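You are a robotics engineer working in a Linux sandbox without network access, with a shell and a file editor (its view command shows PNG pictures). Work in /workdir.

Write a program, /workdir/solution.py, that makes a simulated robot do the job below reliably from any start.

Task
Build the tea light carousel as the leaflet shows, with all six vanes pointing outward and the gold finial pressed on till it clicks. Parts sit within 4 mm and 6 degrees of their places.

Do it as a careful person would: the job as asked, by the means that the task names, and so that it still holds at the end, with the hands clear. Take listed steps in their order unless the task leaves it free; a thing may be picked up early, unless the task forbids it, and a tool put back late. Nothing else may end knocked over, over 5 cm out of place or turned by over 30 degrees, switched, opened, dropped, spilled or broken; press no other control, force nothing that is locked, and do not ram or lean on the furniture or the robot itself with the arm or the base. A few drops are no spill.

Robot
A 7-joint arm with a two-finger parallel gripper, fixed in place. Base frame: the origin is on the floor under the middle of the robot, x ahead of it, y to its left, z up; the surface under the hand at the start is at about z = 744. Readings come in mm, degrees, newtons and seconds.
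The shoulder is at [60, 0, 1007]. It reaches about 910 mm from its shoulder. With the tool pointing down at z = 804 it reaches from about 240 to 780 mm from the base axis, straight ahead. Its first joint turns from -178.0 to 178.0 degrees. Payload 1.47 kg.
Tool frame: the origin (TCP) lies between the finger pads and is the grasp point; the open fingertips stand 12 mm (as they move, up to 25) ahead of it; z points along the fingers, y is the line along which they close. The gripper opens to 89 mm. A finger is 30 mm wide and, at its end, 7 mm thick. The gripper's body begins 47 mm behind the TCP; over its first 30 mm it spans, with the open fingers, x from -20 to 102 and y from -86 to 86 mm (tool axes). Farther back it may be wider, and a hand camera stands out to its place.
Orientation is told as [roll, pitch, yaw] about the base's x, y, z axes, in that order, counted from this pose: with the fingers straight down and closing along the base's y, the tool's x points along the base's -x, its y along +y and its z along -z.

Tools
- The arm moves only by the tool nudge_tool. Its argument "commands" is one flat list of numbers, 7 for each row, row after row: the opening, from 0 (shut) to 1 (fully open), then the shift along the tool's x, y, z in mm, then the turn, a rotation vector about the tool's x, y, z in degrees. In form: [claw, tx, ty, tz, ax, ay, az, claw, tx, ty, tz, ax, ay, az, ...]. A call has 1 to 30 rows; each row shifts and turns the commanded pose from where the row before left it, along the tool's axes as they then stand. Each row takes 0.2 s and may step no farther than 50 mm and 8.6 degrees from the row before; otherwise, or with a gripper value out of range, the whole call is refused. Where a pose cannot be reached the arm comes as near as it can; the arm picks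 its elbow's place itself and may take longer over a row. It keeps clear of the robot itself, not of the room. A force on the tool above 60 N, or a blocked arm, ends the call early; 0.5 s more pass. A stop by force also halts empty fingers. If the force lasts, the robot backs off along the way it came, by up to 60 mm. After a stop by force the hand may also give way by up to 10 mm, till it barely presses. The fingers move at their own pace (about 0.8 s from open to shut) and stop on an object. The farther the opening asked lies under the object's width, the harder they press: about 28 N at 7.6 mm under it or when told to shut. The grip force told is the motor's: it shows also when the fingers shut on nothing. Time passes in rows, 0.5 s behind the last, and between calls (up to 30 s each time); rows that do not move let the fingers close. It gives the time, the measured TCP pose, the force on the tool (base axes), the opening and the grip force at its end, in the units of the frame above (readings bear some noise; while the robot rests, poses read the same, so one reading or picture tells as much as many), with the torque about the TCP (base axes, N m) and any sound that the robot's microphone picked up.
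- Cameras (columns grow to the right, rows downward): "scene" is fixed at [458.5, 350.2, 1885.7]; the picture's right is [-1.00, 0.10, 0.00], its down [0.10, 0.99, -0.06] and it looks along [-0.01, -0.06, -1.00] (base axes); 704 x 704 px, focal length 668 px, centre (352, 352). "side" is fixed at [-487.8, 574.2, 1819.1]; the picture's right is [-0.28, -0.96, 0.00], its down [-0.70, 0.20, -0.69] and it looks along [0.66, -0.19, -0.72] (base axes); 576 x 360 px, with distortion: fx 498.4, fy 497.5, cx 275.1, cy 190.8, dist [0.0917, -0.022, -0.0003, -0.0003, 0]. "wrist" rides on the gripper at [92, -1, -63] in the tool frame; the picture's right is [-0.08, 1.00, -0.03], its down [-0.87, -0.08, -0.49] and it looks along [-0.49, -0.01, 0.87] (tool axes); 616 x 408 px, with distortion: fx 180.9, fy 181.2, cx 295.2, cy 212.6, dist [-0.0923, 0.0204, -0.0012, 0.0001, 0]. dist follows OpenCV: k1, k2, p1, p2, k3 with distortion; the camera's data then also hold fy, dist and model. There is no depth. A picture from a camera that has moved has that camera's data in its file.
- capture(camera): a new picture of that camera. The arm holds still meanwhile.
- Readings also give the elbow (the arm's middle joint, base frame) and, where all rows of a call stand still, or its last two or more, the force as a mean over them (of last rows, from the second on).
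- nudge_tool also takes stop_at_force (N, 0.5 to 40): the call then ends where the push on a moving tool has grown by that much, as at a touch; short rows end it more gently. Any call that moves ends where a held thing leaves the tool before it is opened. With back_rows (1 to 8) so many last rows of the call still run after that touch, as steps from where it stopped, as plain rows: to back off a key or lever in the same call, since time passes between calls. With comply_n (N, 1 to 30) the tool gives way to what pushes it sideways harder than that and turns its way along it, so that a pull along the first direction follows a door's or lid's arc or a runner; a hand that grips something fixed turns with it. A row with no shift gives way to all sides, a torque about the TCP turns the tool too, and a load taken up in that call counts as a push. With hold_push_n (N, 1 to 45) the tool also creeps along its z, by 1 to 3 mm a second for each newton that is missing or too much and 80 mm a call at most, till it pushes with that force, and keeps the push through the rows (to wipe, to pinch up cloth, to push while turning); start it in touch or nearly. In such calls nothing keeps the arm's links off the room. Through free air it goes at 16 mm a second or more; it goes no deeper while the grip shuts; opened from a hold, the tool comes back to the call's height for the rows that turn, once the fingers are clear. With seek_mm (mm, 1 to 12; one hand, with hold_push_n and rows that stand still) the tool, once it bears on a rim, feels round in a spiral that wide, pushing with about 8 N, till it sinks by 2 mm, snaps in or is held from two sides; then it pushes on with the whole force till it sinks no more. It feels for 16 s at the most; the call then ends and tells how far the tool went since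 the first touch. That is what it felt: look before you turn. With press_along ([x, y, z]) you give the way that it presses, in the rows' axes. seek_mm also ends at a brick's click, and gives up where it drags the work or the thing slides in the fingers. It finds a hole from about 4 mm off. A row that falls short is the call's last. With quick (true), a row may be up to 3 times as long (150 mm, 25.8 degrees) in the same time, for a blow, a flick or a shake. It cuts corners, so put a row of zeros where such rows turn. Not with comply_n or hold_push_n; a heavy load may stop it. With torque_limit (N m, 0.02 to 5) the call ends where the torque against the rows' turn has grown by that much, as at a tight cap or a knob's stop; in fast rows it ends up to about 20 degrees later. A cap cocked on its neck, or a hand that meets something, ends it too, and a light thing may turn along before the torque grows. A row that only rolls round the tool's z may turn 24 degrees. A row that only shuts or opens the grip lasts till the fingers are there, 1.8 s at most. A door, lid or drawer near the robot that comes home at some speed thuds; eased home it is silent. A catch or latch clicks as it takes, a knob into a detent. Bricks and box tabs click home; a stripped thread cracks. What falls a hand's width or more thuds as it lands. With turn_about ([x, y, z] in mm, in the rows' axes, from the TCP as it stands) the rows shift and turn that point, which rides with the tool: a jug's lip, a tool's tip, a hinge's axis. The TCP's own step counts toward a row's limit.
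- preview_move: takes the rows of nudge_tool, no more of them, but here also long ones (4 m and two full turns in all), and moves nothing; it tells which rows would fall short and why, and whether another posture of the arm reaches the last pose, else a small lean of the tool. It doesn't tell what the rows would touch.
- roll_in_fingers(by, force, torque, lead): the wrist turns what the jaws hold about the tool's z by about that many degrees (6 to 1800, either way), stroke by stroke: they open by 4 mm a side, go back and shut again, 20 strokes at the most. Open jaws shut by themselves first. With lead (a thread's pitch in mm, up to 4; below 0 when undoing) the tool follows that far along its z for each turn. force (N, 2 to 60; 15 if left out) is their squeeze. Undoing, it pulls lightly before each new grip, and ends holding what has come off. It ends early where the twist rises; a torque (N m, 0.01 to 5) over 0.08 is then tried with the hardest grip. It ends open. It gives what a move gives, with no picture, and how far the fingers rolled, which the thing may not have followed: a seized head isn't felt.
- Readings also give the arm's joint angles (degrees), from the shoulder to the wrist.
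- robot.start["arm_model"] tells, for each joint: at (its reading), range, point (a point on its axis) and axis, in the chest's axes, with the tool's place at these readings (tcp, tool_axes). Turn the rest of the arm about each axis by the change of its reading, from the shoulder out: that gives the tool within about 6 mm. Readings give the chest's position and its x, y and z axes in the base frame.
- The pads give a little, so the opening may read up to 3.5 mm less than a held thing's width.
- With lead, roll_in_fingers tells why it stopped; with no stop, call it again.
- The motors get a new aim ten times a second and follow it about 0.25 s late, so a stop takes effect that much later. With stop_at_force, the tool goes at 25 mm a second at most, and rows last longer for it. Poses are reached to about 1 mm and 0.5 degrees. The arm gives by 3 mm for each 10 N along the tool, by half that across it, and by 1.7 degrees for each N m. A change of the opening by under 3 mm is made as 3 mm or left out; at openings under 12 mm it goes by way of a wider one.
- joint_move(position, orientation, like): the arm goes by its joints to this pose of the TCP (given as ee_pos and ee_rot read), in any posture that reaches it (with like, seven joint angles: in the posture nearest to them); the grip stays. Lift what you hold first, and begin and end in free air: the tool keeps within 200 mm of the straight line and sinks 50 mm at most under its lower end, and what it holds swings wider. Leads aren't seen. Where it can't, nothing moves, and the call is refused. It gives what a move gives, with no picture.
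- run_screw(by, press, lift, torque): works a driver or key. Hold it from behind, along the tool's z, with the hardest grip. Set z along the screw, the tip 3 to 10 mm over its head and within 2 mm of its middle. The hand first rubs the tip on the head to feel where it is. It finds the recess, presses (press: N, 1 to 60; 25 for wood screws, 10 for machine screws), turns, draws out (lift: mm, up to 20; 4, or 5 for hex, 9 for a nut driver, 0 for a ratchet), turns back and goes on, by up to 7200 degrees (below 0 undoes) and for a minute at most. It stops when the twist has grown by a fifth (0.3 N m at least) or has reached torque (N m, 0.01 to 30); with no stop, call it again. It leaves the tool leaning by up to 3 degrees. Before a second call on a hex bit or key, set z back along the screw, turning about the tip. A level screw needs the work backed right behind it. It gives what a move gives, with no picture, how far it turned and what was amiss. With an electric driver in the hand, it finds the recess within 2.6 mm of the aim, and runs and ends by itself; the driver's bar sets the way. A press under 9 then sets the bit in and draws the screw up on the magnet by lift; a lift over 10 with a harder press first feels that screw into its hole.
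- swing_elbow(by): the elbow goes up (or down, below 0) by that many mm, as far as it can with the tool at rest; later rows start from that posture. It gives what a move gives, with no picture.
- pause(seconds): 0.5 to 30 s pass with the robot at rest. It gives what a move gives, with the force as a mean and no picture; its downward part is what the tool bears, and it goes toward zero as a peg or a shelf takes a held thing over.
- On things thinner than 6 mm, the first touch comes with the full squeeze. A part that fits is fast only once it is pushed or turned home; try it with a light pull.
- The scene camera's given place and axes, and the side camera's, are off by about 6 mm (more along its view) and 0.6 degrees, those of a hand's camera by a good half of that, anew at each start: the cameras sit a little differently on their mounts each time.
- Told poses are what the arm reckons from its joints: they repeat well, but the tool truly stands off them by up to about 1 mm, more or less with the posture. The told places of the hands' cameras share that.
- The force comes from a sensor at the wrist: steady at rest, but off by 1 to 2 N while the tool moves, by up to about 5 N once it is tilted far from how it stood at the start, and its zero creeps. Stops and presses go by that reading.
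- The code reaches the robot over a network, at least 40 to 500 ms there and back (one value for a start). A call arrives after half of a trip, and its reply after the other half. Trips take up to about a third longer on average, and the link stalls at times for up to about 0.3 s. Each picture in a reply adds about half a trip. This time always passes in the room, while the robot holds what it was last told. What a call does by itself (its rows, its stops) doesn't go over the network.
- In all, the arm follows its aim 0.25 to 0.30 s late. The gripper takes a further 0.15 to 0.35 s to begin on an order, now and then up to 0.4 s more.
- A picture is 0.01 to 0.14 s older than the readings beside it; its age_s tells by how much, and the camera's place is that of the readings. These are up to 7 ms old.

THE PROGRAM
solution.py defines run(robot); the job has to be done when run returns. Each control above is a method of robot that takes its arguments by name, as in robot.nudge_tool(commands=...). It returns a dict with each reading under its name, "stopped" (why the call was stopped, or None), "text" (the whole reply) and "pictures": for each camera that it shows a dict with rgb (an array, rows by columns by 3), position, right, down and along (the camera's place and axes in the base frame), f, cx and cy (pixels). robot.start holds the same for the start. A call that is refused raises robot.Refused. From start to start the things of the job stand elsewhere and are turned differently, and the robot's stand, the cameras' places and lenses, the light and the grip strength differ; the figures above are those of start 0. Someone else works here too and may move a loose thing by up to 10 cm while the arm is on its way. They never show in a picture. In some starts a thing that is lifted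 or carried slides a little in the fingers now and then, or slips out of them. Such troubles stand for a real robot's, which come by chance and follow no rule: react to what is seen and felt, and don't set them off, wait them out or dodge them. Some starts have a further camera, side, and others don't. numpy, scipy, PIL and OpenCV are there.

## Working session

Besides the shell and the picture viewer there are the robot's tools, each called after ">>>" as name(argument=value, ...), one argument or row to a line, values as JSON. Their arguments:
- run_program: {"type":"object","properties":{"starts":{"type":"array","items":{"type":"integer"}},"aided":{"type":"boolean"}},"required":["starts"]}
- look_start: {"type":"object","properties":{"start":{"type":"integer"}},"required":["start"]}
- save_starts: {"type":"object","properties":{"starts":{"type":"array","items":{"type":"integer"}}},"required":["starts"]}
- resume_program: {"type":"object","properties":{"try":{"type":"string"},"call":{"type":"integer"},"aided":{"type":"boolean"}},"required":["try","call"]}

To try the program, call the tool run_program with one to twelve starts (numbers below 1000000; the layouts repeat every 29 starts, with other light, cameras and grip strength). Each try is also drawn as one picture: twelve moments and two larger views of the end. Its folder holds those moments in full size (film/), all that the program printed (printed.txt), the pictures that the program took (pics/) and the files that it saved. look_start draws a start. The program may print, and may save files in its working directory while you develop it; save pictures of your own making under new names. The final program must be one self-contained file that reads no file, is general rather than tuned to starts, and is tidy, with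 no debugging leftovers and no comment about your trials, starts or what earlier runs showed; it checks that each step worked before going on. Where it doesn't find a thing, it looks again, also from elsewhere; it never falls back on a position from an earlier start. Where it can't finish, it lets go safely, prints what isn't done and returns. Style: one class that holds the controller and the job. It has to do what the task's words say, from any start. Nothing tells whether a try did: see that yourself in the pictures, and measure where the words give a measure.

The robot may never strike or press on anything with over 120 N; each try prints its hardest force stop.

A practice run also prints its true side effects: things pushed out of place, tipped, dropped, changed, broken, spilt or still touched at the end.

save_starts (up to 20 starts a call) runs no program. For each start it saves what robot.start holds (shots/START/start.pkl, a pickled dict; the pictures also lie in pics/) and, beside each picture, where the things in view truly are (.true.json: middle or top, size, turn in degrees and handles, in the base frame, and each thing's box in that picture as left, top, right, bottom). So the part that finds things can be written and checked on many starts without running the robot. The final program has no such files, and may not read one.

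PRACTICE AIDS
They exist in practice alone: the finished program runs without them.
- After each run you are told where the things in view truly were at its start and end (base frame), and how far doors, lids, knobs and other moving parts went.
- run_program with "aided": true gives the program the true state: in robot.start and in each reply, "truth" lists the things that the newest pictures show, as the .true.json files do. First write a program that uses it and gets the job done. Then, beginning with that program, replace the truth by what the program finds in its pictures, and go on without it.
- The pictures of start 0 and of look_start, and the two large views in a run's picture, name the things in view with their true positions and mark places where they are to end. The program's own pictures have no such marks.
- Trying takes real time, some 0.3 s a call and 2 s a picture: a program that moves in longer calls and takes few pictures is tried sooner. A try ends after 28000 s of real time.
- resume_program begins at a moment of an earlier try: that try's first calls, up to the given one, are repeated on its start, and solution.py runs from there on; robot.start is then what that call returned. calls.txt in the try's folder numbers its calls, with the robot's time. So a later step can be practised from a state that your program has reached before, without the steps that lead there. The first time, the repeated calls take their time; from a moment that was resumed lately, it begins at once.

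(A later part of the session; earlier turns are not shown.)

```bash
cd /workdir && sed -n 55,200p dev/shapes.py; cat dev/kin.py; sed -n 1,40p dev/view.py
```

```text
               lathe([(3.9, SHAFT_TOP), (3.9, PIN_TOP - 2), (2.9, PIN_TOP)], "gold")]
    turntable = [lathe([(48.9, 0), (48.9, DISC_TOP)], "white"), lathe([(13, DISC_TOP), (13, 27.7)], "white"),
                 round_hole(7.5, 27.7)]
    turntable += [lathe([(2.9, DISC_TOP), (2.9, PEG_TOP - 1), (2.3, PEG_TOP)], "wood", at)
                  for at in PEG_ORBIT * quarters]
    tree = [lathe([(10.95, 0), (10.95, 16)], "wood"), lathe([(10.65, 16), (6, 29.7)], "green"),
            lathe([(8.9, 29.7), (3.95, 43.7)], "green"), lathe([(6.8, 43.7), (0.6, 58)], "green")]
    hub = [lathe([(28.5, 0), (28.5, HUB_TOP)], "red")]
    hub += [square_hole(HOLE_ORBIT, half, z).placed(Pose(R=rz(a)))
            for a in range(0, 360, 60) for half, z in ((4.65, HUB_TOP), (3.5, HUB_TOP - 1.3))]
    finial = [lathe([(9.95, 0), (9.95, 24), (5.4, 26.8)], "gold"), lathe(ball(BALL_RADIUS, FINIAL_TOP - BALL_RADIUS), "gold")]
    square = np.array([(-1, -1, 0), (1, -1, 0), (1, 1, 0), (-1, 1, 0)])
    blade = [(31.4, -9), (88.1, -22.8), (100, -14.9), (100, 14.9), (88.1, 22.8), (31.4, 9)]
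    vane = [box((-4.9, 37.1), (-5.4, 5.4), (-STEM_HALF, STEM_HALF), "wood"),
            Solid([half * square - z * UP for half, z in ((2.3, VANE_PEG), (3, VANE_PEG - 1), (3, STEM_HALF))], "wood"),
            prism(blade, -1, 1, "wood").placed(Pose(R=rx(30)))]
    leaflet, sheet = ([Solid([[(0, y, 0), (156, y, 257), (x, y, z)] for y in (-212, 212)], "white", pitch=10)]
                      for x, z in ((290, 0), (157, 256)))
    kinds = [
        Kind("leaflet", 1.0, leaflet, "white", period=360, face=sheet),
        Kind("base", scale, base, "red", period=90),
        Kind("rack", scale, [box((-150, 150), (-22, 22), (-13, 13), "brown", pitch=4)], "brown", period=180,
             rests=(resting(13), resting(22, roll=90))),
        Kind("block", scale, [box((-35.5, 35.5), (-35.5, 35.5), (0, BLOCK_TOP), "brown")], "brown", period=90),
        Kind("turntable", scale, turntable, "white", period=90),
        Kind("hub", scale, hub, "red", period=60, rests=(resting(), resting(28.5, 90))),
        Kind("spindle", scale, spindle, "wood", rests=(resting(BLOCK_TOP), resting(12.2, 92.1))),
        Kind("vane", scale, vane, "wood", 6, 360,
             (resting(18.6, 10, -29), resting(16.6, 7.4, -41), resting(32, 2), resting(6.5, -7.4, -80),
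              resting(7.2, 0, 165.3), resting(7.7, 0, 133))),
        Kind("tea light", scale, [lathe([(18.95, 0), (18.95, 15.4)], "white")], "white", 4,
             rests=(resting(), resting(18.95, 90))),
        Kind("tree", scale, tree, "green", 4, rests=(resting(), resting(13.1, 98.4))),
        Kind("finial", scale, finial, "gold", rests=(resting(9.95, 90), resting())),
    ]
    return {kind.name: kind for kind in kinds}


def tip_ahead(opening):
    """How far the fingertips stand ahead of the TCP; they swing on 55 mm links."""
    return np.sqrt(55**2 - (opening / 2 - 9) ** 2) - 29.9


@lru_cache(maxsize=None)
def gripper_shape(opening):
    """Fingers, links and body in the tool frame."""
    half, tip = opening / 2, tip_ahead(opening)
    swing = np.arcsin((half - 9) / 55) + np.radians(26.5)
    inner = [(half + 1, tip - 41), (half + 15, tip - 41), (half + 16, tip - 50), (27, -77), (13, -77)]
    outer = [(half + 15, tip - 42), (half + 31, tip - 56), (35 + 58 * np.sin(swing), 58 * np.cos(swing) - 91), (38, -96)]
    parts = []
    for side in (1, -1):
        parts += [box((-15, 15), (side * half, side * (half + 6.5)), (tip - 41, tip), "pad"),
                  box((-8, 8), (side * (half + 6), side * (half + 13)), (tip - 44, tip - 12), "grey")]
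        parts += [Solid([[(x, side * y, z) for y, z in outline] for x in (-width, width)], "grey")
                  for outline, width in ((inner, 15), (outer, 7))]
    parts.append(Solid([[(-x, -52, z), (x, -52, z), (x, 52, z), (-x, 52, z)] for x, z in ((21, -45), (38, -150))], "white"))
    parts.append(box((-56, -28), (-27, 27), (-122, -80), "grey"))
    return Shape(parts)


def skin(solids, pitch=7.0):
    """Points all over the surfaces of convex bodies."""
    points = []
    for solid in solids:
        spans = [np.arange(lo + 0.5, hi, pitch) for lo, hi in zip(solid.corners.min(0), solid.corners.max(0))]
        grid = np.stack(np.meshgrid(*spans), -1).reshape(-1, 3)
        depth = grid @ solid.normals.T - solid.offsets
        nearest, depth = depth.argmax(1), depth.max(1)
        shell = (depth < 0) & (depth > -pitch)
        creases = solid.edges[(solid.edges[:, 2] * solid.edges[:, 3]).sum(1) < 0.82, 0]
        points += [(grid - depth[:, None] * solid.normals[nearest])[shell], solid.corners, creases[::3]]
    return np.vstack(points)


def round_grasps(name, scale, upright):
    """Grasps across a round part whose axis has that upward share, with the tool leaning in the part's x-z plane.

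    Those off the middle of the pads, or less deep, only serve to fetch the part from a tight spot."""
    radius, low, along, play = {"tea light": (18.95, 5.6, 13, 12), "spindle": (7, 114, 100, 14),
                                "turntable": (13, 7.6, 16, 12), "tree": (10.95, 2.8, 7, 10),
                                "hub": (28.5, 3.5, 13, 10), "finial": (9.95, 6, 10, 10)}[name]
    width, grasps, lying, inverted = 2 * radius * scale, [], abs(upright) < 0.7, upright <= -0.7
    leans = ((45, 53, 61, 75, 90, 105, 120) if lying else (52, 58, 64) if inverted else (34, 40) if name == "turntable"
             else (0, 10, 18, 26, 34))
    for lean, (aside, back) in product(sorted({*leans, *np.negative(leans)}), ((0, 0), (10, 0), (-10, 0), (0, 4.5))):
        R, usual = hand(0, lean), not (aside or back)
        reach, sink = 15 * np.abs(R[[0, 2], 0])
        if lying:
            tip = [np.sign(lean) * max(reach + 2.2 - width / 2, -9), 0, along * scale]
        else:
            beyond = 9 if inverted else 0 if aside else 1 if name == "turntable" else 5
            tip = [-np.sign(lean) * beyond, 0, low * scale + sink]
        short = max(1.2 * (name == "tea light"), 1.8 + sink - tip[2])
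        pose = Pose(tip, R) @ Pose([aside, 0, -tip_ahead(width) - min(back, radius - 5.5)])
        grasps.append(Grasp(resting(HUB_TOP * scale, 180) @ pose if inverted else pose, width, width + (play if usual else 7), short,
                            (100 / lean if inverted else lean / 45) ** 2 + 0.2 * (lean < 0) + 5 * (not usual), usual and abs(lean) < 65 and not inverted))
    return grasps


def vane_grasps(shape):
    """Grasps on a vane's stem or peg that miss the rest of it.

    The firm ones lie on the stem's flats, from above. From below, only those that lean far can turn the vane over."""
    stem, peg, blade = skin(shape.solids[:1], 1.0), skin(shape.solids[1:2], 1.0), skin(shape.solids[2:], 2.0)
    neck, grasps = blade[:, 0].min(), []
    ways = [*product((0, 180), (0, 6, 12), range(-40, 41, 10), (-1, 0.5, 2, 3.5), [neck - 17.5]),
            *product((0, 180), (20, 30, 42), range(-30, 31, 10), (2, 3.5, 5, 6.5), (neck - 17.5, neck - 13)),
            *product((0, 180), (52, 62, 70, 80), range(-30, 31, 10), (-0.5, 1, 2.5, 4, 5.5), (neck - 17.5, neck - 11.5)),
            *product([0], (180, 187), (-48, -55, -62), range(-13, -7), [neck - 10]),
            *product((0, 180), [180], range(-30, 31, 15), range(-6, 3, 2), [neck - 17.5]),
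            *product((90, 270), range(135, 226, 15), [0], (-7.5, -9), [0])]
    for side, roll, lean, depth, along in ways:
        part, rest, askew = (peg, stem, 0) if side % 180 else (stem, np.vstack([peg, blade]), abs(wrap(roll, 90)))
        tip = Pose(R=rx(roll)) @ Pose([along, 0, -depth], hand(side, lean))
        part, rest = tip.inv()(part), tip.inv()(rest)
        width, slack = np.ptp(part[:, 1]), 1.5 if askew > 15 else 0
        held = part[(np.abs(part[:, 0]) < 15) & (part[:, 2] < -2.2 * slack), 1]
        area = min((held > width / 2 - 1.5).sum(), (held < 1.5 - width / 2).sum())
        in_the_way = (np.abs(rest[:, 0]) < 16.5) & (rest[:, 2] < 0.5) & (np.abs(rest[:, 1]) > width / 2 + slack)
        if area > (45 if slack else 28) and not in_the_way.any():
            cost = 300 / area + 0.06 * askew + (lean / 35) ** 2 + (side > 0) + 20 * (roll > 90 and lean > -45)
            firm = roll < 15 and area > 90
            grasps.append(Grasp(tip @ Pose(-tip_ahead(width) * UP), width, width + 7, 0, cost, firm))
    return grasps


def squared(vane):
    """A vane's pose in the tool frame once the pads have turned its stem flat between them."""
    flat, pivot = np.abs(vane.R[1]).argmax(), vane([14, 0, 0])
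    swing = np.cross(vane.R[:, flat] * np.sign(vane.R[1, flat]), [0, 1, 0])
    return Pose(pivot * [1, 0, 1], turn(unit(swing) * np.degrees(np.arcsin(np.linalg.norm(swing))))) @ vane.shifted(-pivot)


class Thing:
    """A thing on the table. Once built in, it has a bearer and a slot on it."""

    def __init__(self, kind, pose):
        self.kind, self.name = kind, kind.name
        self.seen_close = False
        self.bearer = self.slot = None
        self.riders = []
        self.pose = pose
        self.move_to(pose)

    def move_to(self, pose):
class Arm:
    """Kinematics of the arm, batched over postures."""

    def __init__(self, start):
        model = start["arm_model"]
        points = np.array(model["point"] + [model["tcp"]], float)
        axes = unit(np.array(model["axis"], float))
        tool = np.array(model["tool_axes"], float).T
        for j, angle in enumerate(model["at"]):
            back = turn(-angle * axes[j])
            points[j + 1:] = (points[j + 1:] - points[j]) @ back.T + points[j]
            axes[j + 1:] = axes[j + 1:] @ back.T
            tool = back @ tool
        self.shoulder = points[0] + np.array(start["chest position"], float)
        self.links = np.diff(points, axis=0)
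        self.axes = axes
        self.cross = np.array([np.cross(np.eye(3), a) for a in axes])
        self.tool = Rotation.from_matrix(tool).as_matrix()
        self.low, self.high = np.array(model["range"], float).T

    def forward(self, q):
        """Joint points (the TCP last), joint axes and tool axes for postures q."""
        a = np.radians(np.atleast_2d(q))
        R = np.broadcast_to(np.eye(3), (len(a), 3, 3))
        points, axes = [np.broadcast_to(self.shoulder, (len(a), 3))], []
        for j, K in enumerate(self.cross):
            axes.append(R @ self.axes[j])
            s, c = np.sin(a[:, j, None, None]), np.cos(a[:, j, None, None])
            R = R @ (np.eye(3) + s * K + (1 - c) * (K @ K))
            points.append(points[-1] + R @ self.links[j])
        return np.stack(points, 1), np.stack(axes, 1), R @ self.tool

    def balls(self, q):
        """Centres and radii of balls that cover the arm from the shoulder to the flange."""
        points, axes, R = (each[0] for each in self.forward(q))
        elbow, wrist = points[3], points[5]
        forearm = wrist + axes[4] * ((elbow - wrist) @ axes[4])
        stretches = [(self.shoulder, elbow, 5, 90), (forearm, wrist, 8, 68), (wrist, wrist, 1, 78),
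                     (points[7] - 175 * R[:, 2], points[7] - 265 * R[:, 2], 4, 52)]
        return (np.vstack([np.linspace(a, b, n) for a, b, n, _ in stretches]),
                np.concatenate([np.full(n, radius) for _, _, n, radius in stretches]))

    def seed(self, p, R):
        """An elbow-up posture near each pose."""
        wrist = p - 247 * R[:, :, 2] - self.shoulder
        heading = np.arctan2(wrist[:, 1], wrist[:, 0])
        ahead = np.stack([np.cos(heading), np.sin(heading), 0 * heading], 1)
        pitch = np.arctan2((R[:, :, 2] * ahead).sum(1), -R[:, 2, 2])
        r = np.hypot(wrist[:, 0], wrist[:, 1]) - 76 * np.cos(pitch)
        h = wrist[:, 2] - 76 * np.sin(pitch)
        d = np.clip(np.hypot(r, h), 120, 640)
        upper, fore = 297.7, 351.2
        q = np.zeros((len(p), 7))
        q[:, 0] = np.degrees(heading)
        q[:, 1] = np.degrees(np.arctan2(r, h) - np.arccos((upper**2 + d**2 - fore**2) / (2 * upper * d))) - 10.2
        q[:, 3] = 202.9 - np.degrees(np.arccos((upper**2 + fore**2 - d**2) / (2 * upper * fore)))
        q[:, 5] = 180 - np.degrees(pitch) - q[:, 1] - q[:, 3]
        rest = self.forward(q)[2].transpose(0, 2, 1) @ R
        q[:, 6] = np.degrees(np.arctan2(rest[:, 1, 0] - rest[:, 0, 1], rest[:, 0, 0] + rest[:, 1, 1]))
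        return q

    def solve(self, p, R, q=None):
        """Postures for the poses, and how awkward each is (inf where out of reach)."""
        p, R = np.reshape(p, (-1, 3)).astype(float), np.reshape(R, (-1, 3, 3))
        q = self.seed(p, R) if q is None else np.array(np.broadcast_to(q, (len(p), 7)), float)
        low, high = self.low + 10, self.high - 10
        low[[3, 5]] = 36, 5
        ease = np.tile([1, 1, 0.35, 1, 1, 1, 1.0], (len(q), 1))
        for _ in range(22):
            q = np.clip(q, low, high)
            points, axes, now = self.forward(q)
            J = np.concatenate([np.cross(axes, points[:, -1:] - points[:, :-1]) / 300, axes], 2).transpose(0, 2, 1)
            miss = np.concatenate([(p - points[:, -1]) / 300,
                                   Rotation.from_matrix(R @ now.transpose(0, 2, 1)).as_rotvec()], 1)
            free = ease
            for _ in range(2):
                W = J * free[:, None]
                step = np.linalg.solve(W @ J.transpose(0, 2, 1) + 1e-3 * np.eye(6), miss[..., None])
                step = (W.transpose(0, 2, 1) @ step)[..., 0]
                free = ease * ~((q <= low) & (step < 0) | (q >= high) & (step > 0))
            q = q + np.degrees(step) / np.maximum(1, np.abs(step).max(1, keepdims=True) / 0.3)
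        q = np.clip(q, low, high)
        nimble = np.linalg.svd(J, compute_uv=False)[:, -1]
        awkward = (0.1 / nimble) ** 2 + (q[:, 2] / 50) ** 2 + (q[:, 4] / 100) ** 2 + (q[:, 6] / 160) ** 6
        awkward += (np.maximum(195 - np.hypot(*(points[:, 3, :2] - MAST).T), 0) / 25) ** 2
        stretched = (np.maximum(62 - q[:, 3], 0) / 12) ** 2
        return q, np.where((np.abs(miss).max(1) < 2e-3) & (awkward < 4), awkward + stretched, np.inf)
def sample(image, pixels):
    """Bilinear values of an image at pixels of any array shape."""
    flat = np.asarray(pixels, np.float32).reshape(-1, 2)
    padded = np.zeros((-(-max(len(flat), 1) // 1024) * 1024, 2), np.float32)
    padded[:len(flat)] = flat
    values = cv2.remap(image, padded.reshape(-1, 1024, 2), None, cv2.INTER_LINEAR, borderMode=cv2.BORDER_REPLICATE)
    return values.reshape(len(padded), -1)[:len(flat)].reshape(np.shape(pixels)[:-1] + image.shape[2:])


def crop(image, corner, size):
    """A window of an image, with zeros beyond its border."""
    shift = np.array([[1, 0, -corner[0]], [0, 1, -corner[1]]], float)
    return cv2.warpAffine(image, shift, (int(size[0]), int(size[1])), flags=cv2.INTER_NEAREST)


def grown(mask, by):
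    return cv2.dilate(mask.astype(np.uint8), cv2.getStructuringElement(cv2.MORPH_ELLIPSE, (2 * by + 1,) * 2)) > 0


class View:
    """One picture with its camera; the columns of R are right, down and along."""

    def __init__(self, picture):
        self.rgb = np.asarray(picture["rgb"], np.float32)
        self.size = np.array(self.rgb.shape[1::-1])
        self.at = np.array(picture["position"], float)
        self.R = Rotation.from_matrix(np.stack([picture[k] for k in ("right", "down", "along")], 1)).as_matrix()
        self.f = np.array([picture["f"], picture.get("fy", picture["f"])], float)
        self.centre = np.array([picture["cx"], picture["cy"]], float) - 0.5
        self.dist = np.array(picture.get("dist", np.zeros(5)), float)
        radii = np.linspace(0, 3, 301)
        bent = radii * (1 + radii**2 * (self.dist[0] + radii**2 * (self.dist[1] + radii**2 * self.dist[4])))
        sound = np.cumprod((np.gradient(bent, radii) > 0.3) & (bent < 0.9 * self.size.max() / self.f[0])) > 0
        self.widest = radii[sound][-1]
        self.robot = []

    def moved(self, pose):
        other = copy.copy(self)
        other.at, other.R = pose.p, pose.R
        return other
```

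```bash
cd /workdir && cat dev/job1.py
```

```text
def above(pose, height):
    """A tool pose drawn back as nearly upward as its pads can slide off a thing."""
    return pose.shifted(height * unit(UP - pose.R[2, 1] * pose.R[:, 1]))


def beside(pose, ahead, across):
    """A tool pose shifted on its level, toward its camera and along the way its fingers close."""
    side = unit(pose.R[:, 1] * [1, 1, 0])
    return pose.shifted(ahead * np.cross(UP, side) + across * side)


def apart(a, b):
    """Distance and angle between two poses."""
    return np.linalg.norm(a.p - b.p), np.linalg.norm(turn_of(a.R.T @ b.R))


def between(a, b, shift, angle=8.0):
    """Poses on the straight way from a to b, at most so far apart; the last one is b."""
    distance, swing = np.linalg.norm(b.p - a.p), turn_of(a.R.T @ b.R)
    count = int(np.ceil(max(1, distance / shift, np.linalg.norm(swing) / angle)))
    return [Pose(a.p + (b.p - a.p) * k / count, a.R @ turn(swing * k / count)) for k in range(1, count + 1)]


class Carousel:
    """The controller and the job."""

    def __init__(self, robot):
        self.robot, self.arm = robot, Arm(robot.start)
        self.note(robot.start)
        self.aim, self.opening = self.tool, FULL_OPENING
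        self.camera = self.tool.inv() @ View(robot.start["pictures"]["wrist"]).pose
        self.mounts = {"wrist": Pose(), "scene": Pose()}
        self.scale, self.level = 0.97, 744.0
        self.kinds = make_kinds(self.scale)
        self.things, self.table = [], None
        self.held = self.in_hand = self.grasp = self.hold = None
        self.calibrated = self.clicked = False
        self.mirages, self.failures, self.chance = [], 0, np.random.default_rng(0)

    # ---- Moving ----

    def note(self, reply):
        R = Rotation.from_euler("xyz", reply["ee_rot"], degrees=True).as_matrix() @ FINGERS_DOWN
        self.reply, self.tool = reply, Pose(reply["ee_pos"], R)
        self.joints, self.width = np.array(reply["joint angles"], float), reply["gripper_width"]
        if re.search(r"heard:.*(snap|click)", reply["text"]):
            self.clicked |= any(finial.bearer or finial is self.held for finial in self.all("finial"))

    def follow(self, path, **options):
        """Takes the tool through poses, a row for each. Tells whether it got to the last."""
        for first in range(0, len(path), 30):
            rows = []
            for pose in path[first:first + 30]:
                step = self.aim.inv() @ pose
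                rows += [np.clip(self.opening / FULL_OPENING, 0, 1), *step.p, *turn_of(step.R)]
                self.aim = pose
            try:
                self.note(self.robot.nudge_tool(commands=[float(v) for v in rows], **options))
            except self.robot.Refused as refusal:
                self.aim = self.tool
                raise Trouble(f"a move was refused ({refusal})") from refusal
            distance, angle = apart(self.aim, self.tool)
            if self.reply["stopped"] or distance > 6 or angle > 3:
                self.aim = self.tool
                return False
        return True

    def rest(self, rows=2):
        self.follow([self.aim] * rows)

    def glide(self, *waypoints, pace=45.0, exactly=True):
        """Moves through free air and comes to rest."""
        if all(max(apart(self.aim, waypoint)) < 0.05 for waypoint in waypoints):
            return
        path = [self.aim]
        for waypoint in waypoints:
            path += between(path[-1], waypoint, pace)
        arrived, stopped = self.follow(path[1:] + path[-1:] * 2), self.reply["stopped"]
        self.check_hold()
        if stopped or exactly and not arrived:
            raise Trouble(f"the arm did not get through ({stopped or 'out of reach'})")
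        self.aim = self.aim.twisted(0.4 * np.r_[self.tool.p - self.aim.p, turn_of(self.tool.R @ self.aim.R.T)])

    def feel(self, *legs, force=4.0):
        """Moves along (pose, mm per row) legs until the tool touches. Tells whether the way was free."""
        path = [self.aim]
        for pose, pace in legs:
            path += between(path[-1], pose, pace)
        free = self.follow(path[1:], stop_at_force=force)
        self.check_hold()
        return free

    def set_fingers(self, opening):
        self.opening = opening
        self.rest(1)

    def check_hold(self):
        """Notices when the held part is gone. The grip also slackens briefly in a slide, so a doubt is read again."""
        for _ in range(3):
            if not self.held or self.reply["grip_force"] > 0.9 and self.width > 0.4 * self.grasp.width:
                return
            self.rest(3)
        lost, self.held = self.held, None
        self.things.remove(lost)
        raise Trouble(f"the {lost.name} left the fingers")

    def route(self, goal):
        """Three clear legs to a goal: up, across as low as can be, and down. From a tight spot it steps aside first."""
        (posture,), (awkward,) = self.arm.solve(goal.p, goal.R)

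        def no_worse(leg):
            gap = self.least_gap(*leg[0])
            return self.is_clear(leg, min(gap - 0.5, 0.4 * gap, 5))

        for aside in (0 * UP, *(50 * toward(np.arange(0, 360, 45)))) if np.isfinite(awkward) else ():
            step = [(self.aim, self.joints), *self.straight(self.aim, self.aim.shifted(aside))]
            for height in (0, 110, 150, 190, 230, 270, 310, 370, 440, 510) if no_worse(step) else ():
                up, down = self.rise(*step[-1], height), self.rise(goal, posture, height)
                across = self.sweep(up[-1][1], down[-1][1])
                if self.is_clear(across, 20) and no_worse(up) and no_worse(down):
                    return up, across, down
        raise Trouble("no clear way was found")

    def travel(self, goal):
        """Goes to a pose by a clear way. A load is carried gently, in rows."""
        up, across, down = self.route(goal)
        lead, rows = [pose for pose, _ in up], across[2::2]
        length = int(np.ceil(len(rows) / np.ceil(len(rows) / 15)))
        for first in range(0, len(rows), length):
            leg = rows[first:first + length]
            by_joints = length > 4 and not self.held
            self.glide(*lead, *[pose for pose, _ in leg if not by_joints], exactly=False)
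            if not self.take_posture(*leg[-1]):
                self.glide(*[pose for pose, _ in (leg if by_joints else leg[-1:])])
            lead = []
        self.glide(*[pose for pose, _ in down[-2:0:-1]], goal)

    def straight(self, start, end):
        """Tool poses and postures on a short straight way near the tool; none if it leaves the reach."""
        way = between(start, end, 12)
        postures, awkward = self.arm.solve([pose.p for pose in way], [pose.R for pose in way], self.joints)
        return list(zip(way, postures)) if np.isfinite(awkward[len(way) // 2:]).all() else []

    def take_posture(self, pose, posture):
        """Goes to a pose by the joints, unless the arm is there in about that posture. Tells whether it is there."""
        elbows = self.arm.forward([self.joints, posture])[0][:, 3]
        alike = np.linalg.norm(elbows[1] - elbows[0]) < 50 and np.abs(self.joints - posture)[3:].max() < 20
        if not (alike and max(apart(self.tool, pose)) < 4) and self.is_clear(self.sweep(self.joints, posture), 10):
            orientation = Rotation.from_matrix(pose.R @ FINGERS_DOWN).as_euler("xyz", degrees=True)
            with suppress(self.robot.Refused):
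                self.note(self.robot.joint_move(position=pose.p.tolist(), orientation=orientation.tolist(), like=posture.tolist()))
                self.aim = pose if max(apart(self.tool, pose)) < 4 and not self.reply["stopped"] else self.tool
                self.check_hold()
                if self.reply["stopped"]:
                    raise Trouble(f"the arm did not get through ({self.reply['stopped']})")
        return max(apart(self.tool, pose)) < 6

    def sweep(self, start, end):
        """An odd number of tool poses and postures while all joints turn evenly."""
        tips = self.arm.forward(np.linspace(start, end, 9))
        shift = np.linalg.norm(np.diff(tips[0][:, -1], axis=0), axis=1).max()
        angle = np.linalg.norm(turn_of(tips[2][1:] @ tips[2][:-1].transpose(0, 2, 1)), axis=1).max()
        postures = np.linspace(start, end, 2 * int(8 * max(shift / 42, angle / 7.5)) + 3)
        points, _, axes = self.arm.forward(postures)
        return [(Pose(p, R), q) for p, R, q in zip(points[:, -1], axes, postures)]

    def rise(self, pose, posture, height):
        """Tool poses and postures on the way up to a height over the table, drawn in where the reach ends."""
        lift = max(0, self.level + height - pose.p[2])
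        tops = [pose.raised(by) for by in np.linspace(0, lift, 1 + int(np.ceil(lift / 40)))]
        postures = self.arm.solve([top.p for top in tops], [top.R for top in tops], posture)[0]
        points, _, axes = self.arm.forward(postures)
        return list(zip([pose] + [Pose(p, R) for p, R in zip(points[1:, -1], axes[1:])], postures))

    # ---- Room ----

    def all(self, name):
        return [thing for thing in self.things if thing.name == name]

    def loose(self, name):
        return [thing for thing in self.all(name) if thing.bearer is None]

    def the(self, name):
        if not self.all(name):
            raise Trouble(f"the {name} was not found")
        return self.all(name)[0]

    @lru_cache(maxsize=None)
    def hand_points(self, opening):
        """Points on the gripper and its camera, each with a margin."""
        housing = self.camera([0, 0, -15])
        surface = skin(gripper_shape(opening).solids)
        bracket = np.linspace([30, 0, -125], housing, 9)
        margins = np.clip((tip_ahead(opening) - 20 - surface[:, 2]) / 15, 0, 2.5)
        return np.vstack([surface, bracket, housing]), np.r_[margins, np.full(9, 11), 25]

    def gaps(self, tool, posture, opening, ignore=None, laden=False):
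        """How near the robot comes to the table and to each thing, up to 25 mm."""
        points, margins = self.hand_points(round(opening))
        centres, radii = self.arm.balls(posture)
        points, margins = np.vstack([tool(points), centres]), np.r_[margins, radii]
        if laden and self.held:
            load = (tool @ self.in_hand)(self.held.kind.shape.edges[::5, 0])
            points, margins = np.vstack([points, load]), np.r_[margins, np.zeros(len(load))]
        heights = points[:, 2] - margins - self.level
        points, margins = points[heights < 290], margins[heights < 290]
        return np.array([min(heights.min(), 25)] + [thing.distance(points, margins, 25) for thing in self.things
                                                    if thing is not ignore and thing is not self.held])

    def least_gap(self, tool, posture):
        return self.gaps(tool, posture, max(self.width, self.opening), laden=True).min()

    def is_clear(self, leg, least):
        return all(self.least_gap(pose, posture) >= least for pose, posture in leg)

    def choose(self, options, ignore=None, lift=65.0, least=1.0, further=None):
        """The cost and index of the best of some (tool pose, opening, cost) options, by posture and free room.

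        After failures the choice is varied."""
        count = len(options)
        poses = [pose for pose, _, _ in options]
        poses += [above(pose, lift) for pose in poses]
        postures, awkward = self.arm.solve([pose.p for pose in poses], [pose.R for pose in poses])
        bounds = np.maximum(awkward[:count], awkward[count:]) + [cost for _, _, cost in options]
        bounds += max(self.failures - 1, 0) * 2 * self.chance.random(count)
        keep, scored = 40 if further else 1, []
        for index in np.argsort(bounds):
            if not np.isfinite(bounds[index]) or len(scored) >= keep and bounds[index] >= scored[keep - 1][0]:
                break
            gaps = self.gaps(poses[index], postures[index], options[index][1], ignore)
            if gaps.min() >= least and lift:
                gaps = np.minimum(gaps, self.gaps(poses[count + index], postures[count + index], options[index][1], ignore))
            if gaps.min() >= least:
                scored = sorted(scored + [(bounds[index] + (8 / gaps - 8 / 25).sum(), index)])
        if further:
            totals = ((cost + further(index), index) for cost, index in scored)
            scored = sorted(islice((total for total in totals if np.isfinite(total[0])), 25))
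        return scored[0] if scored else (np.inf, None)
```

```bash
cd /workdir && cat dev/job2.py
```

```text
    # ---- Seeing ----

    def look(self, camera="wrist"):
        view = View(self.robot.capture(camera=camera)["pictures"][camera])
        if camera == "wrist":
            self.tool = view.pose @ self.camera.inv()
        view = view.moved(view.pose @ self.mounts[camera])
        view.robot = [(gripper_shape(round(self.width)), self.tool)]
        return view

    def look_from_beside(self, pose):
        """A wrist picture from a clear place next to a tool pose, for a second line of sight."""
        options = [(beside(pose, ahead, across).raised(higher), self.opening, abs(ahead) / 40 + higher / 40)
                   for ahead, across in ((0, 60), (0, -60), (60, 0), (-60, 0)) for higher in (0, 30, 80)]
        index = self.choose(options, lift=0, least=20)[1]
        self.travel(pose if index is None else options[index][0])
        return self.look()

    def blockers(self, thing, but=()):
        """What may hide a thing."""
        return [(other.kind.shape, other.pose) for other in self.things if other not in (thing, self.held, *but)
                and np.linalg.norm(other.middle - thing.middle) < other.kind.shape.radius + thing.kind.shape.radius + 120]

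    def hidden_by_robot(self, view, posture):
        points, _, axes = self.arm.forward(posture)
        centres, radii = self.arm.balls(posture)
        gripper = Pose(points[0, -1], axes[0])([[0, 0, -50], self.camera.p])
        return view.balls_mask(np.vstack([centres, gripper]), np.r_[radii + 15, 95, 45])

    def parking_places(self):
        """Folded poses to either side, first the one that hides less of the table from the scene camera."""
        view = View(self.robot.start["pictures"]["scene"])
        table = view.table_mask()
        ahead = azimuth_of(view.on_level([np.argwhere(table).mean(0)[::-1]], self.level)[0] - self.arm.shoulder)
        places = []
        for azimuth in np.clip([ahead - 80, ahead + 80], -95, 95):
            pose = Pose(self.arm.shoulder + 265 * toward(azimuth) + 80 * UP, hand(azimuth, 20))
            posture = self.arm.solve(pose.p, pose.R)[0][0]
            places.append(((table & self.hidden_by_robot(view, posture)).sum(), pose))
        return [pose for _, pose in sorted(places, key=lambda scored: scored[0])]

    def viewpoint(self, point, distance, azimuth, lean):
        """A clear pose, near the one asked for, from which the wrist camera looks at a point."""
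        options = []
        for turned, leaned, farther in product((0, -20, 20, -45, 45), (0, -12, 12), (0, 40, 90, 150)):
            R = hand(azimuth + turned, lean + leaned)
            pose = Pose(point - R @ self.camera([0, 0, distance + farther]), R)
            options.append((pose, self.opening, abs(turned) / 30 + abs(leaned) / 15 + farther / 50))
        index = self.choose(options, lift=0, least=25)[1]
        return None if index is None else options[index][0]

    def overviews(self):
        """Pictures of the table, each with the mask of what the robot hides, from one place after another."""
        for pose in self.parking_places():
            self.travel(pose)
            view = self.look("scene")
            rim = cv2.convexHull(cv2.findNonZero(view.table_mask().astype(np.uint8)))[:, 0]
            self.table = view.on_level(rim, self.level)[:, :2].astype(np.float32)
            yield view, self.hidden_by_robot(view, self.joints)
        sights = [(base.middle + 60 * toward(azimuth), 240, azimuth, 10)
                  for base in self.all("base") for azimuth in azimuth_of(base.pose.p) + np.array([-140, -40, 40, 140])]
        sights += [((self.arm.shoulder + radius * toward(azimuth)) * [1, 1, 0] + self.level * UP, 380, azimuth, -25)
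                   for azimuth, radius in product(range(-100, 101, 40), (380, 640))]
        for sight in sights:
            pose = self.viewpoint(*sight) if self.inside_table(sight[0]) > -50 else None
            if pose:
                self.travel(pose)
                view = self.look()
                yield view, view.gripper_mask(3)

    def inside_table(self, point):
        return cv2.pointPolygonTest(self.table, (float(point[0]), float(point[1])), True)

    def survey(self, wanted):
        """Finds what has moved or is not known yet; for the wanted kinds it looks all over the table."""
        for count, (view, hidden) in enumerate(self.overviews()):
            if count == 0 and self.all("base"):
                self.track_base(view)
                self.track_vanes(view, hidden)
                self.things = [thing for thing in self.things if thing.bearer or thing is self.held
                               or thing.name == "base" or not view.lacks(thing, hidden, 0.45)]
            self.read_table(view, hidden)
            if all(len(self.all(name)) == self.kinds[name].count for name in (wanted if count else self.kinds)):
                break

    def track_base(self, view):
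        base = self.the("base")
        score, pose = view.slide(base.kind, base.pose, view.paints["red"], 130)
        if score > 0.3 and apart(pose, base.pose)[0] > 8:
            base.move_to(view.best_turn(base.kind, pose, ()))
            base.seen_close = False

    def track_vanes(self, view, hidden):
        """Follows the hub by its vanes, should it have spun, and forgets a vane that is no longer on it."""
        vanes = [vane for vane in self.all("vane") if vane.bearer]
        for hub in self.all("hub") if vanes else ():
            scored = []
            for angle in range(0, 360, 3):
                pose = hub.pose @ Pose(R=rz(angle))
                shares = [view.share(vane.kind, pose @ hub.pose.inv() @ vane.pose, hidden) for vane in vanes]
                scored.append((np.nan_to_num(shares, nan=0.6).mean() + 0.12 * (angle == 0), pose))
            hub.move_to(best(scored)[1])
        for vane in vanes:
            if view.lacks(vane, hidden, 0.3):
                vane.bearer.riders.remove(vane)
                self.things.remove(vane)

    def unexplained(self, view, kind, but=None):
        """The mask of a picture without the known things that could be taken for one of a kind."""
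        free = np.ones(view.size[::-1], bool)
        for thing in self.things:
            solids, grow = thing.kind.shape.solids, 2
            if thing.name in ("base", "turntable", "hub", "rack", "block") and thing.kind.paint != kind.paint:
                solids, grow = [solid for solid in solids if {solid.paint, kind.paint} <= {"gold", "wood"}], 1
            if thing is not but:
                free &= ~view.covered_by(solids, thing.pose, grow)
        return free

    def read_table(self, view, hidden):
        """Adds the missing things that a picture shows. With a holder, the wooden parts are read anew."""
        table = view.table_mask()
        for kind in self.kinds.values():
            paint = view.paints[kind.paint] * ~hidden * (True if kind.name in ("leaflet", "spindle") else table)
            while len(self.all(kind.name)) < kind.count:
                pose = self.likeliest(view, kind, paint * self.unexplained(view, kind), hidden)
                if not pose:
                    break
                if kind.name in ("rack", "block"):
                    self.things = [thing for thing in self.things if thing.kind.paint != "wood" or thing.seen_close]
                reaches = (5, 4, 3, 2, 1.5) if kind.name == "leaflet" else (2, 1.5, 1)
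                self.things.append(Thing(kind, fit([view], kind.shape, pose, [3, 3, 0.01, 0.01, 0.01, 3], reaches=reaches).pose))

    def likeliest(self, view, kind, likeness, hidden):
        """The likeliest pose for a kind of thing, if there is one; after failures less will do."""
        scored = []
        for score, pose in view.search(kind, likeness, self.level):
            if kind.name == "vane" and pose.R[2, 2] > 0.99:
                score += 0.15 if self.over_rack(pose) else -1
            if kind.name in (*DISCS, "spindle") and pose.R[2, 2] < 0.5 and not (self.failures and kind.name == self.next_part()):
                continue
            if score > (0.45 if self.failures < 3 else 0.28) and not (kind.name == "spindle" and pose.R[2, 2] > 0.9):
                scored.append((score - 0.1 * (abs(pose.R[2, 2] - kind.rests[0].R[2, 2]) > 0.5), pose))
        for block in self.all("block") if kind.name == "spindle" else ():
            if view.slide(kind, block.pose @ kind.rests[0], likeness, 3)[0] > 0.2:
                scored.append((2, block.pose @ kind.rests[0]))
        if self.calibrated and kind.name == self.next_part():
            seats = [self.seat_pose(kind.name, slot) for slot in self.free_slots(kind.name)]
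            scored += [(0.5, seat) for seat in seats if view.share(kind, seat, hidden) > 0.65]
        scored = [(score - 0.5 * self.mirages_at(kind, pose), pose) for score, pose in scored if self.mirages_at(kind, pose) < 2]
        return best(scored)[1] if scored else None

    def mirages_at(self, kind, pose):
        """How often a close look has found no such thing there."""
        return sum(name == kind.name and np.linalg.norm(middle - pose(kind.shape.middle)) < 15 for name, middle in self.mirages)

    def miss(self, thing):
        self.mirages.append((thing.name, thing.middle))
        if not thing.bearer and thing.name != "base":
            self.things.remove(thing)
        raise Trouble(f"a {thing.name} is not where it was seen")

    def over_rack(self, pose):
        return any((np.abs(rack.pose.inv()(pose.p)[:2]) < [150, 14]).all() for rack in self.all("rack"))

    def sight_base(self, view, guess):
        """The base's pose from one picture alone: first by its red patch, then by all its edges."""
        kind, blockers = self.kinds["base"], self.blockers(self.the("base"))
        disc = Shape(kind.shape.solids[:1], creases=False)
        pose = view.slide(kind, guess, view.paints["red"], 50)[1]
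        pose = fit([view.painted("red")], disc, pose, [9, 9, 9, 0.3, 0.3, 0.01], blockers, reaches=(12, 9, 7, 5, 3, 2)).pose
        pose = view.best_turn(kind, pose, blockers)
        starts = [pose.shifted(share * (pose.p - view.at) + drop * view.R[:, 1]) for share in (-0.03, -0.015, 0, 0.015)
                  for drop in (-2, 0)]
        return max((fit([view], kind.shape, start, [9, 9, 9, 3, 3, 3], blockers) for start in starts),
                   key=lambda result: result.support)

    def calibrate(self):
        """Looks at the base from all round, for the wrist camera's mount, the kit's size and the table's height."""
        base, sights = self.the("base"), []
        outward = azimuth_of(base.pose.p - self.arm.shoulder)
        for turned, lean, distance in ((-135, 20, 220), (-75, -10, 330), (-25, 20, 210), (0, -25, 240), (50, 0, 360),
                                       (90, 25, 220), (140, -5, 230)):
            pose = self.viewpoint(base.middle, distance, outward + turned, lean)
            if pose:
                self.travel(pose)
                view = self.look()
                sight = self.sight_base(view, base.pose)
                if sight.support > 0.4:
                    sights.append((view.pose, sight))
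        if len(sights) < 4:
            raise Trouble("the base was not seen well enough")
        first = sights[0][1].pose

        def unpack(x):
            return Pose(x[:3], turn(x[3:6])), Pose(first.p + x[6:9], rz(azimuth_of(first.R[:, 0]) + x[9])), 1 + x[10] / 100

        def miss(expected, sight):
            quarters = np.round(azimuth_of((expected.R.T @ sight.pose.R)[:, 0]) / 90)
            twist = np.r_[expected.p - sight.pose.p, turn_of(expected.R @ rz(90 * quarters) @ sight.pose.R.T)]
            spread = sight.covariance + np.diag([0.3, 0.3, 0.3, 0.08, 0.08, 0.08]) ** 2
            return np.linalg.solve(np.linalg.cholesky(spread), twist)

        def misses(x):
            mount, pose, growth = unpack(x)
            out = [x[:6] / [4, 4, 5, 0.4, 0.4, 0.4]]
            for camera, sight in sights:
                seen = (camera @ mount).inv() @ pose
                out.append(miss(camera @ Pose(seen.p / growth, seen.R), sight))
            return np.concatenate(out)

        result = least_squares(misses, least_squares(misses, np.zeros(11)).x, loss="cauchy", f_scale=2.5)
        if (np.abs(result.fun[6:]).reshape(-1, 6).max(1) < 5).sum() < 4:
            raise Trouble("the sights of the base do not agree")
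        self.mounts["wrist"], pose, growth = unpack(result.x)
        self.scale *= growth
        self.kinds = make_kinds(self.scale)
        for thing in self.things:
            thing.kind = self.kinds[thing.name]
            if thing is not base:
                thing.move_to(thing.pose.shifted(pose.p - base.pose.p))
        base.move_to(pose)
        base.seen_close, self.level = True, pose.p[2]
        self.travel(self.parking_places()[0])
        view = self.look("scene")
        seen = view.slide(base.kind, pose, view.paints["red"], 40)[1]
        seen = fit([view], base.kind.shape, seen, [20, 20, 20, 0.01, 0.01, 1], self.blockers(base)).pose
        self.mounts["scene"] = self.mounts["scene"] @ view.pose.inv() @ pose @ seen.inv() @ view.pose

    def ways_to_lie(self, thing, rests, turns):
        """For each of some ways in which a loose part may lie at its place: poses, turned by some angles."""
        heading = azimuth_of(thing.pose.R[:, 2 if thing.name in ROUND else 0])
        floor = self.level + BASE_TOP * self.scale * (self.off_base(thing) < 0)
        for rest in rests:
            if rest.p[2] < 25 or rest in thing.kind.slants or thing.name == "vane" and self.over_rack(thing.pose):
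                yield [Pose([*thing.middle[:2], floor], rz(heading + turned)) @ thing.kind.centred(rest)
                       for turned in (turns if abs(rest.R[2, 2]) < 0.9999 else [0])]

    def sunk(self, points):
        """How deep points lie in the table or in the base."""
        base = self.the("base")
        return max(self.level - points[:, 2].min(), -base.kind.shape.solids[0].distance(base.pose.inv()(points)).min())

    def which_way_up(self, kind, pose, views):
        """A part's pose, turned over if a tea light's wick does not show, or if a vane's peg shows on the other side."""
        def wood_at_peg(pose):
            stem, peg, blade = kind.shape.solids
            masks = [view.covered_by([peg], pose, 0) & ~view.covered_by([stem, blade], pose, 1) for view in views]
            return sum((view.paints["wood"][mask & ~view.gripper_mask(2)] - 0.25).sum() for view, mask in zip(views, masks))

        if kind.name == "vane":
            turned = pose @ Pose(R=rx(180))
            return turned if wood_at_peg(turned) > wood_at_peg(pose) + 12 and self.sunk(turned(kind.shape.corners)) < 6 else pose
        if kind.name != "tea light":
            return pose
        wick = lathe([(2, 15 * self.scale), (2, 19 * self.scale)], "grey")
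        toward_eye, away = sorted((pose, pose @ resting(2 * kind.shape.middle[2], roll=180)), key=lambda each: -each.inv()(views[-1].at)[2])
        votes = [view.is_plain(wick, toward_eye) for view in views if unit(toward_eye.inv()(view.at))[2] > 0.35]
        return toward_eye if False in votes else away if True in votes else pose

    def recognise(self, thing, views, reach=30, least=0.38):
        """Finds a thing in close pictures, near where it was seen. Tells whether it is there.

        With two pictures it is also found where it lies or leans on something."""
        kind, blockers = thing.kind, self.blockers(thing)
        likeness = {view: np.where(self.unexplained(view, kind, thing) & ~view.gripper_mask(1),
                                   view.paints[kind.paint], np.float32(0.3)) for view in views}

        def judged(pose, spread):
            if thing.name in ROUND and kind.period:
                pose = views[-1].best_turn(kind, fit(views, kind.shape, pose, spread, blockers).pose, blockers)
            result = fit(views, kind.shape, pose, spread, blockers, reaches=(4, 3, 2, 1.5, 1, 1))
            colour = np.mean([view.slide(kind, result.pose, likeness[view], 0)[0] for view in views])
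            sunk = np.clip(self.sunk(result.pose(kind.shape.corners)) - 4, 0, 10) if loose else 0
            return result.support + 0.3 * colour - 0.15 * (spread is LEANING) - 0.03 * sunk, result.pose

        def triangulated(pose):
            other, face = views[-2].slide(kind, pose, likeness[views[-2]], 40)[1], np.vstack(kind.face(pose)).mean(0)
            rays = np.stack([unit(views[-1].at - pose(face)), unit(other(face) - views[-2].at)], 1)
            return pose.shifted(np.clip(np.linalg.pinv(rays)[0] @ (other.p - pose.p), -25, 90) * rays[:, 0])

        def slid(poses):
            return best(views[-1].slide(kind, pose, likeness[views[-1]], reach) for pose in poses)[1]

        loose = thing.name in STEPS and not thing.bearer
        scored = [judged(thing.pose, spread) for spread in (SLIDING, LEANING)[:len(views)]]
        scored.append(judged(slid([thing.pose]), SLIDING))
        if loose and not (thing.name in ROUND and abs(thing.pose.R[2, 2]) > 0.999):
            scored += [judged(slid(poses), SLIDING) for poses in self.ways_to_lie(thing, kind.rests, range(-12, 13, 3))]
        if loose and len(views) > 1 and best(scored)[0] < 0.8:
            for rests, spread in ((kind.rests, SLIDING), (kind.slants, LEANING)):
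                for pose in map(slid, self.ways_to_lie(thing, rests, range(0, 360, 6))):
                    scored += [judged(pose, spread), judged(triangulated(pose), LEANING)]
            for roll in (0, 180) if thing.name == "vane" else (0,):
                scored.append(judged(best(scored)[1] @ Pose(R=rx(roll)), LEANING))
        score, pose = best(scored)
        self.score = score  #D
        if score > least:
            thing.move_to(self.which_way_up(kind, pose, views) if loose and len(views) > 1 else pose)
            thing.seen_close = True
        return score > least

    def check_neighbours(self, thing, view):
        """Looks whether the things round one are still in their places, and makes those more exact."""
        for other in self.things:
            near = np.linalg.norm(other.middle - thing.middle) < other.kind.shape.radius + 110
            if not near or other.bearer or other is thing or other.name == "leaflet":
                continue
            if view.shows(other.pose(other.kind.shape.corners)).mean() < 0.7:
                continue
            gone = view.lacks(other, view.gripper_mask(3), 0.1) and not self.mirages_at(other.kind, other.pose)
            if gone and not any(shape.hides(pose.inv()([other.middle]), pose.inv()(view.at), 8)[0] for shape, pose in self.blockers(other)):
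                self.miss(other)
            if not other.seen_close:
                self.recognise(other, [view], reach=12, least=0.7)

    def look_at_hold(self):
        """Takes a picture and updates how the held part sits in the fingers.

        The part counts as slid when a new pose suits this picture better and the hold's first picture worse."""
        view, shape = self.look(), self.held.kind.shape
        self.held.move_to(self.tool @ self.in_hand)
        now = view.behind(self.blockers(self.held)).within(self.tool)
        first, pose = self.hold = self.hold or (now, self.in_hand)
        result = fit([first, now], shape, self.in_hand, [0.3, 0.8, 0.3, 0.8, 0.5, 0.8], prior=pose)
        shown, unhindered = (len(shape.seen_edges(pose, now, blockers)) for blockers in (now.robot, now.robot[:1]))
        if first is not now and shown > min(0.85 * unhindered, 50):
            ray = unit((pose(shape.middle) - now.at) * [1, 0, 1])
            across, spread = ry(90) @ ray, np.diag([0, 0.5, 0, 1, 6, 1])
            spread[:3, 0], spread[:3, 2] = 4 * across, 0.6 * ray
            starts = [Pose(slid * across, ry(tipped)) @ result.pose for slid in (-6, -3, 0, 3, 6) for tipped in (-6, 0, 6)]
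            fits = [fit([now], shape, start, spread, prior=pose, reaches=(4, 3, 2, 1.5, 1, 1)) for start in starts]
            for slid in range(6, 49, 6) if self.held.name == "spindle" else ():
                spread[:3, :3], spread[4, 4] = pose.R * [0.7, 0.7, 4], 0.7
                fits.append(fit([now], shape, result.pose @ Pose(-slid * UP), spread, reaches=(4, 3, 2, 1.5, 1, 1)))
            changes = [(each, min(sum(apart(each.pose, pose)), 12)) for each in fits]
            free, change = max(changes, key=lambda pair: pair[0].support - 0.006 * pair[1])
            gain = fit([first, now], shape, free.pose, [1] * 6, reaches=(1,)).supports - result.supports
            if gain[1] > 0.06 + 0.008 * change and gain[1] - gain[0] > 0.2:
                result, self.hold = free, (now, free.pose)
            self.gain = gain, result.supports[-1]  #D
            if result.supports[-1] < 0.15:
                raise Trouble(f"the {self.held.name} sits badly in the fingers")
        self.in_hand = result.pose
        return view.behind([(shape, self.tool @ self.in_hand)])

    def lookouts(self, bearer, over):
        """Clear poses to either side of a tool pose, from which the hand and its load hide the least of the bearer."""
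        shape, blockers, camera = bearer.with_riders(), self.blockers(bearer, bearer.riders), self.hold[0]
        least = min(8, self.least_gap(over, self.joints) - 0.5)

        def clear(pose):
            way = self.straight(over, pose)
            return way and self.is_clear(way, least)

        def merit(pose):
            hand_and_load = [(gripper_shape(round(self.width)), pose), (self.held.kind.shape, pose @ self.in_hand)]
            seen = shape.seen_edges(bearer.pose, camera.moved(pose @ camera.pose), hand_and_load + blockers)
            return len(seen) * (120 + abs((pose.p - over.p) @ over.R[:, 1]) - (pose.p - over.p)[2])

        for side in (1, -1):
            poses = [beside(over, ahead, side * across).raised(higher)
                     for ahead, across, higher in product((-40, 0, 40), (0, 30, 60), (0, 25))]
            yield next(filter(clear, sorted(poses, key=merit, reverse=True)), over)

    def measure_bearer(self, bearer, views):
        """Updates the pose of a built-in part that takes the next one; it has some play and may have spun."""
        kind, shape, blockers = bearer.kind, bearer.with_riders(), self.blockers(bearer, bearer.riders)
        tilt = 0.6 if bearer.bearer else 0.05

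        def fitted(pose):
            height = self.seat_pose(bearer.name, 0).p[2] if bearer.bearer else self.level
            upright = Pose([*pose.p[:2], height], rz(azimuth_of(pose.R[:, 0])))
            return fit(views, shape, pose, [2, 2, 0.3, tilt, tilt, 3 if kind.period else 0.01], blockers, upright,
                       reaches=(4, 3, 2, 1.5, 1, 1))

        def doubt(result):
            spun = azimuth_of(results[0].pose.R.T @ result.pose.R[:, 0])
            return 0 if result is results[0] else 0.3 if abs(spun) > 30 and abs(wrap(spun, kind.period)) < 4 else 0.05

        results = [fitted(bearer.pose)]
        if results[0].supports.max() < 0.5:
            results += [fitted(bearer.pose.shifted(4 * toward(azimuth))) for azimuth in range(0, 360, 60)]
        if kind.period and len(views) < 3:
            pose = max(results, key=lambda each: each.supports.sum()).pose
            results += [fitted(view.best_turn(kind, pose, blockers, shape if bearer.bearer else None)) for view in views]
        result = max(results, key=lambda each: each.supports.sum() - doubt(each))
        self.gain = result.supports  #D
        if result.supports.max() < 0.3:
            raise Trouble(f"the {bearer.name} is not where it was")
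        bearer.move_to(result.pose)
```

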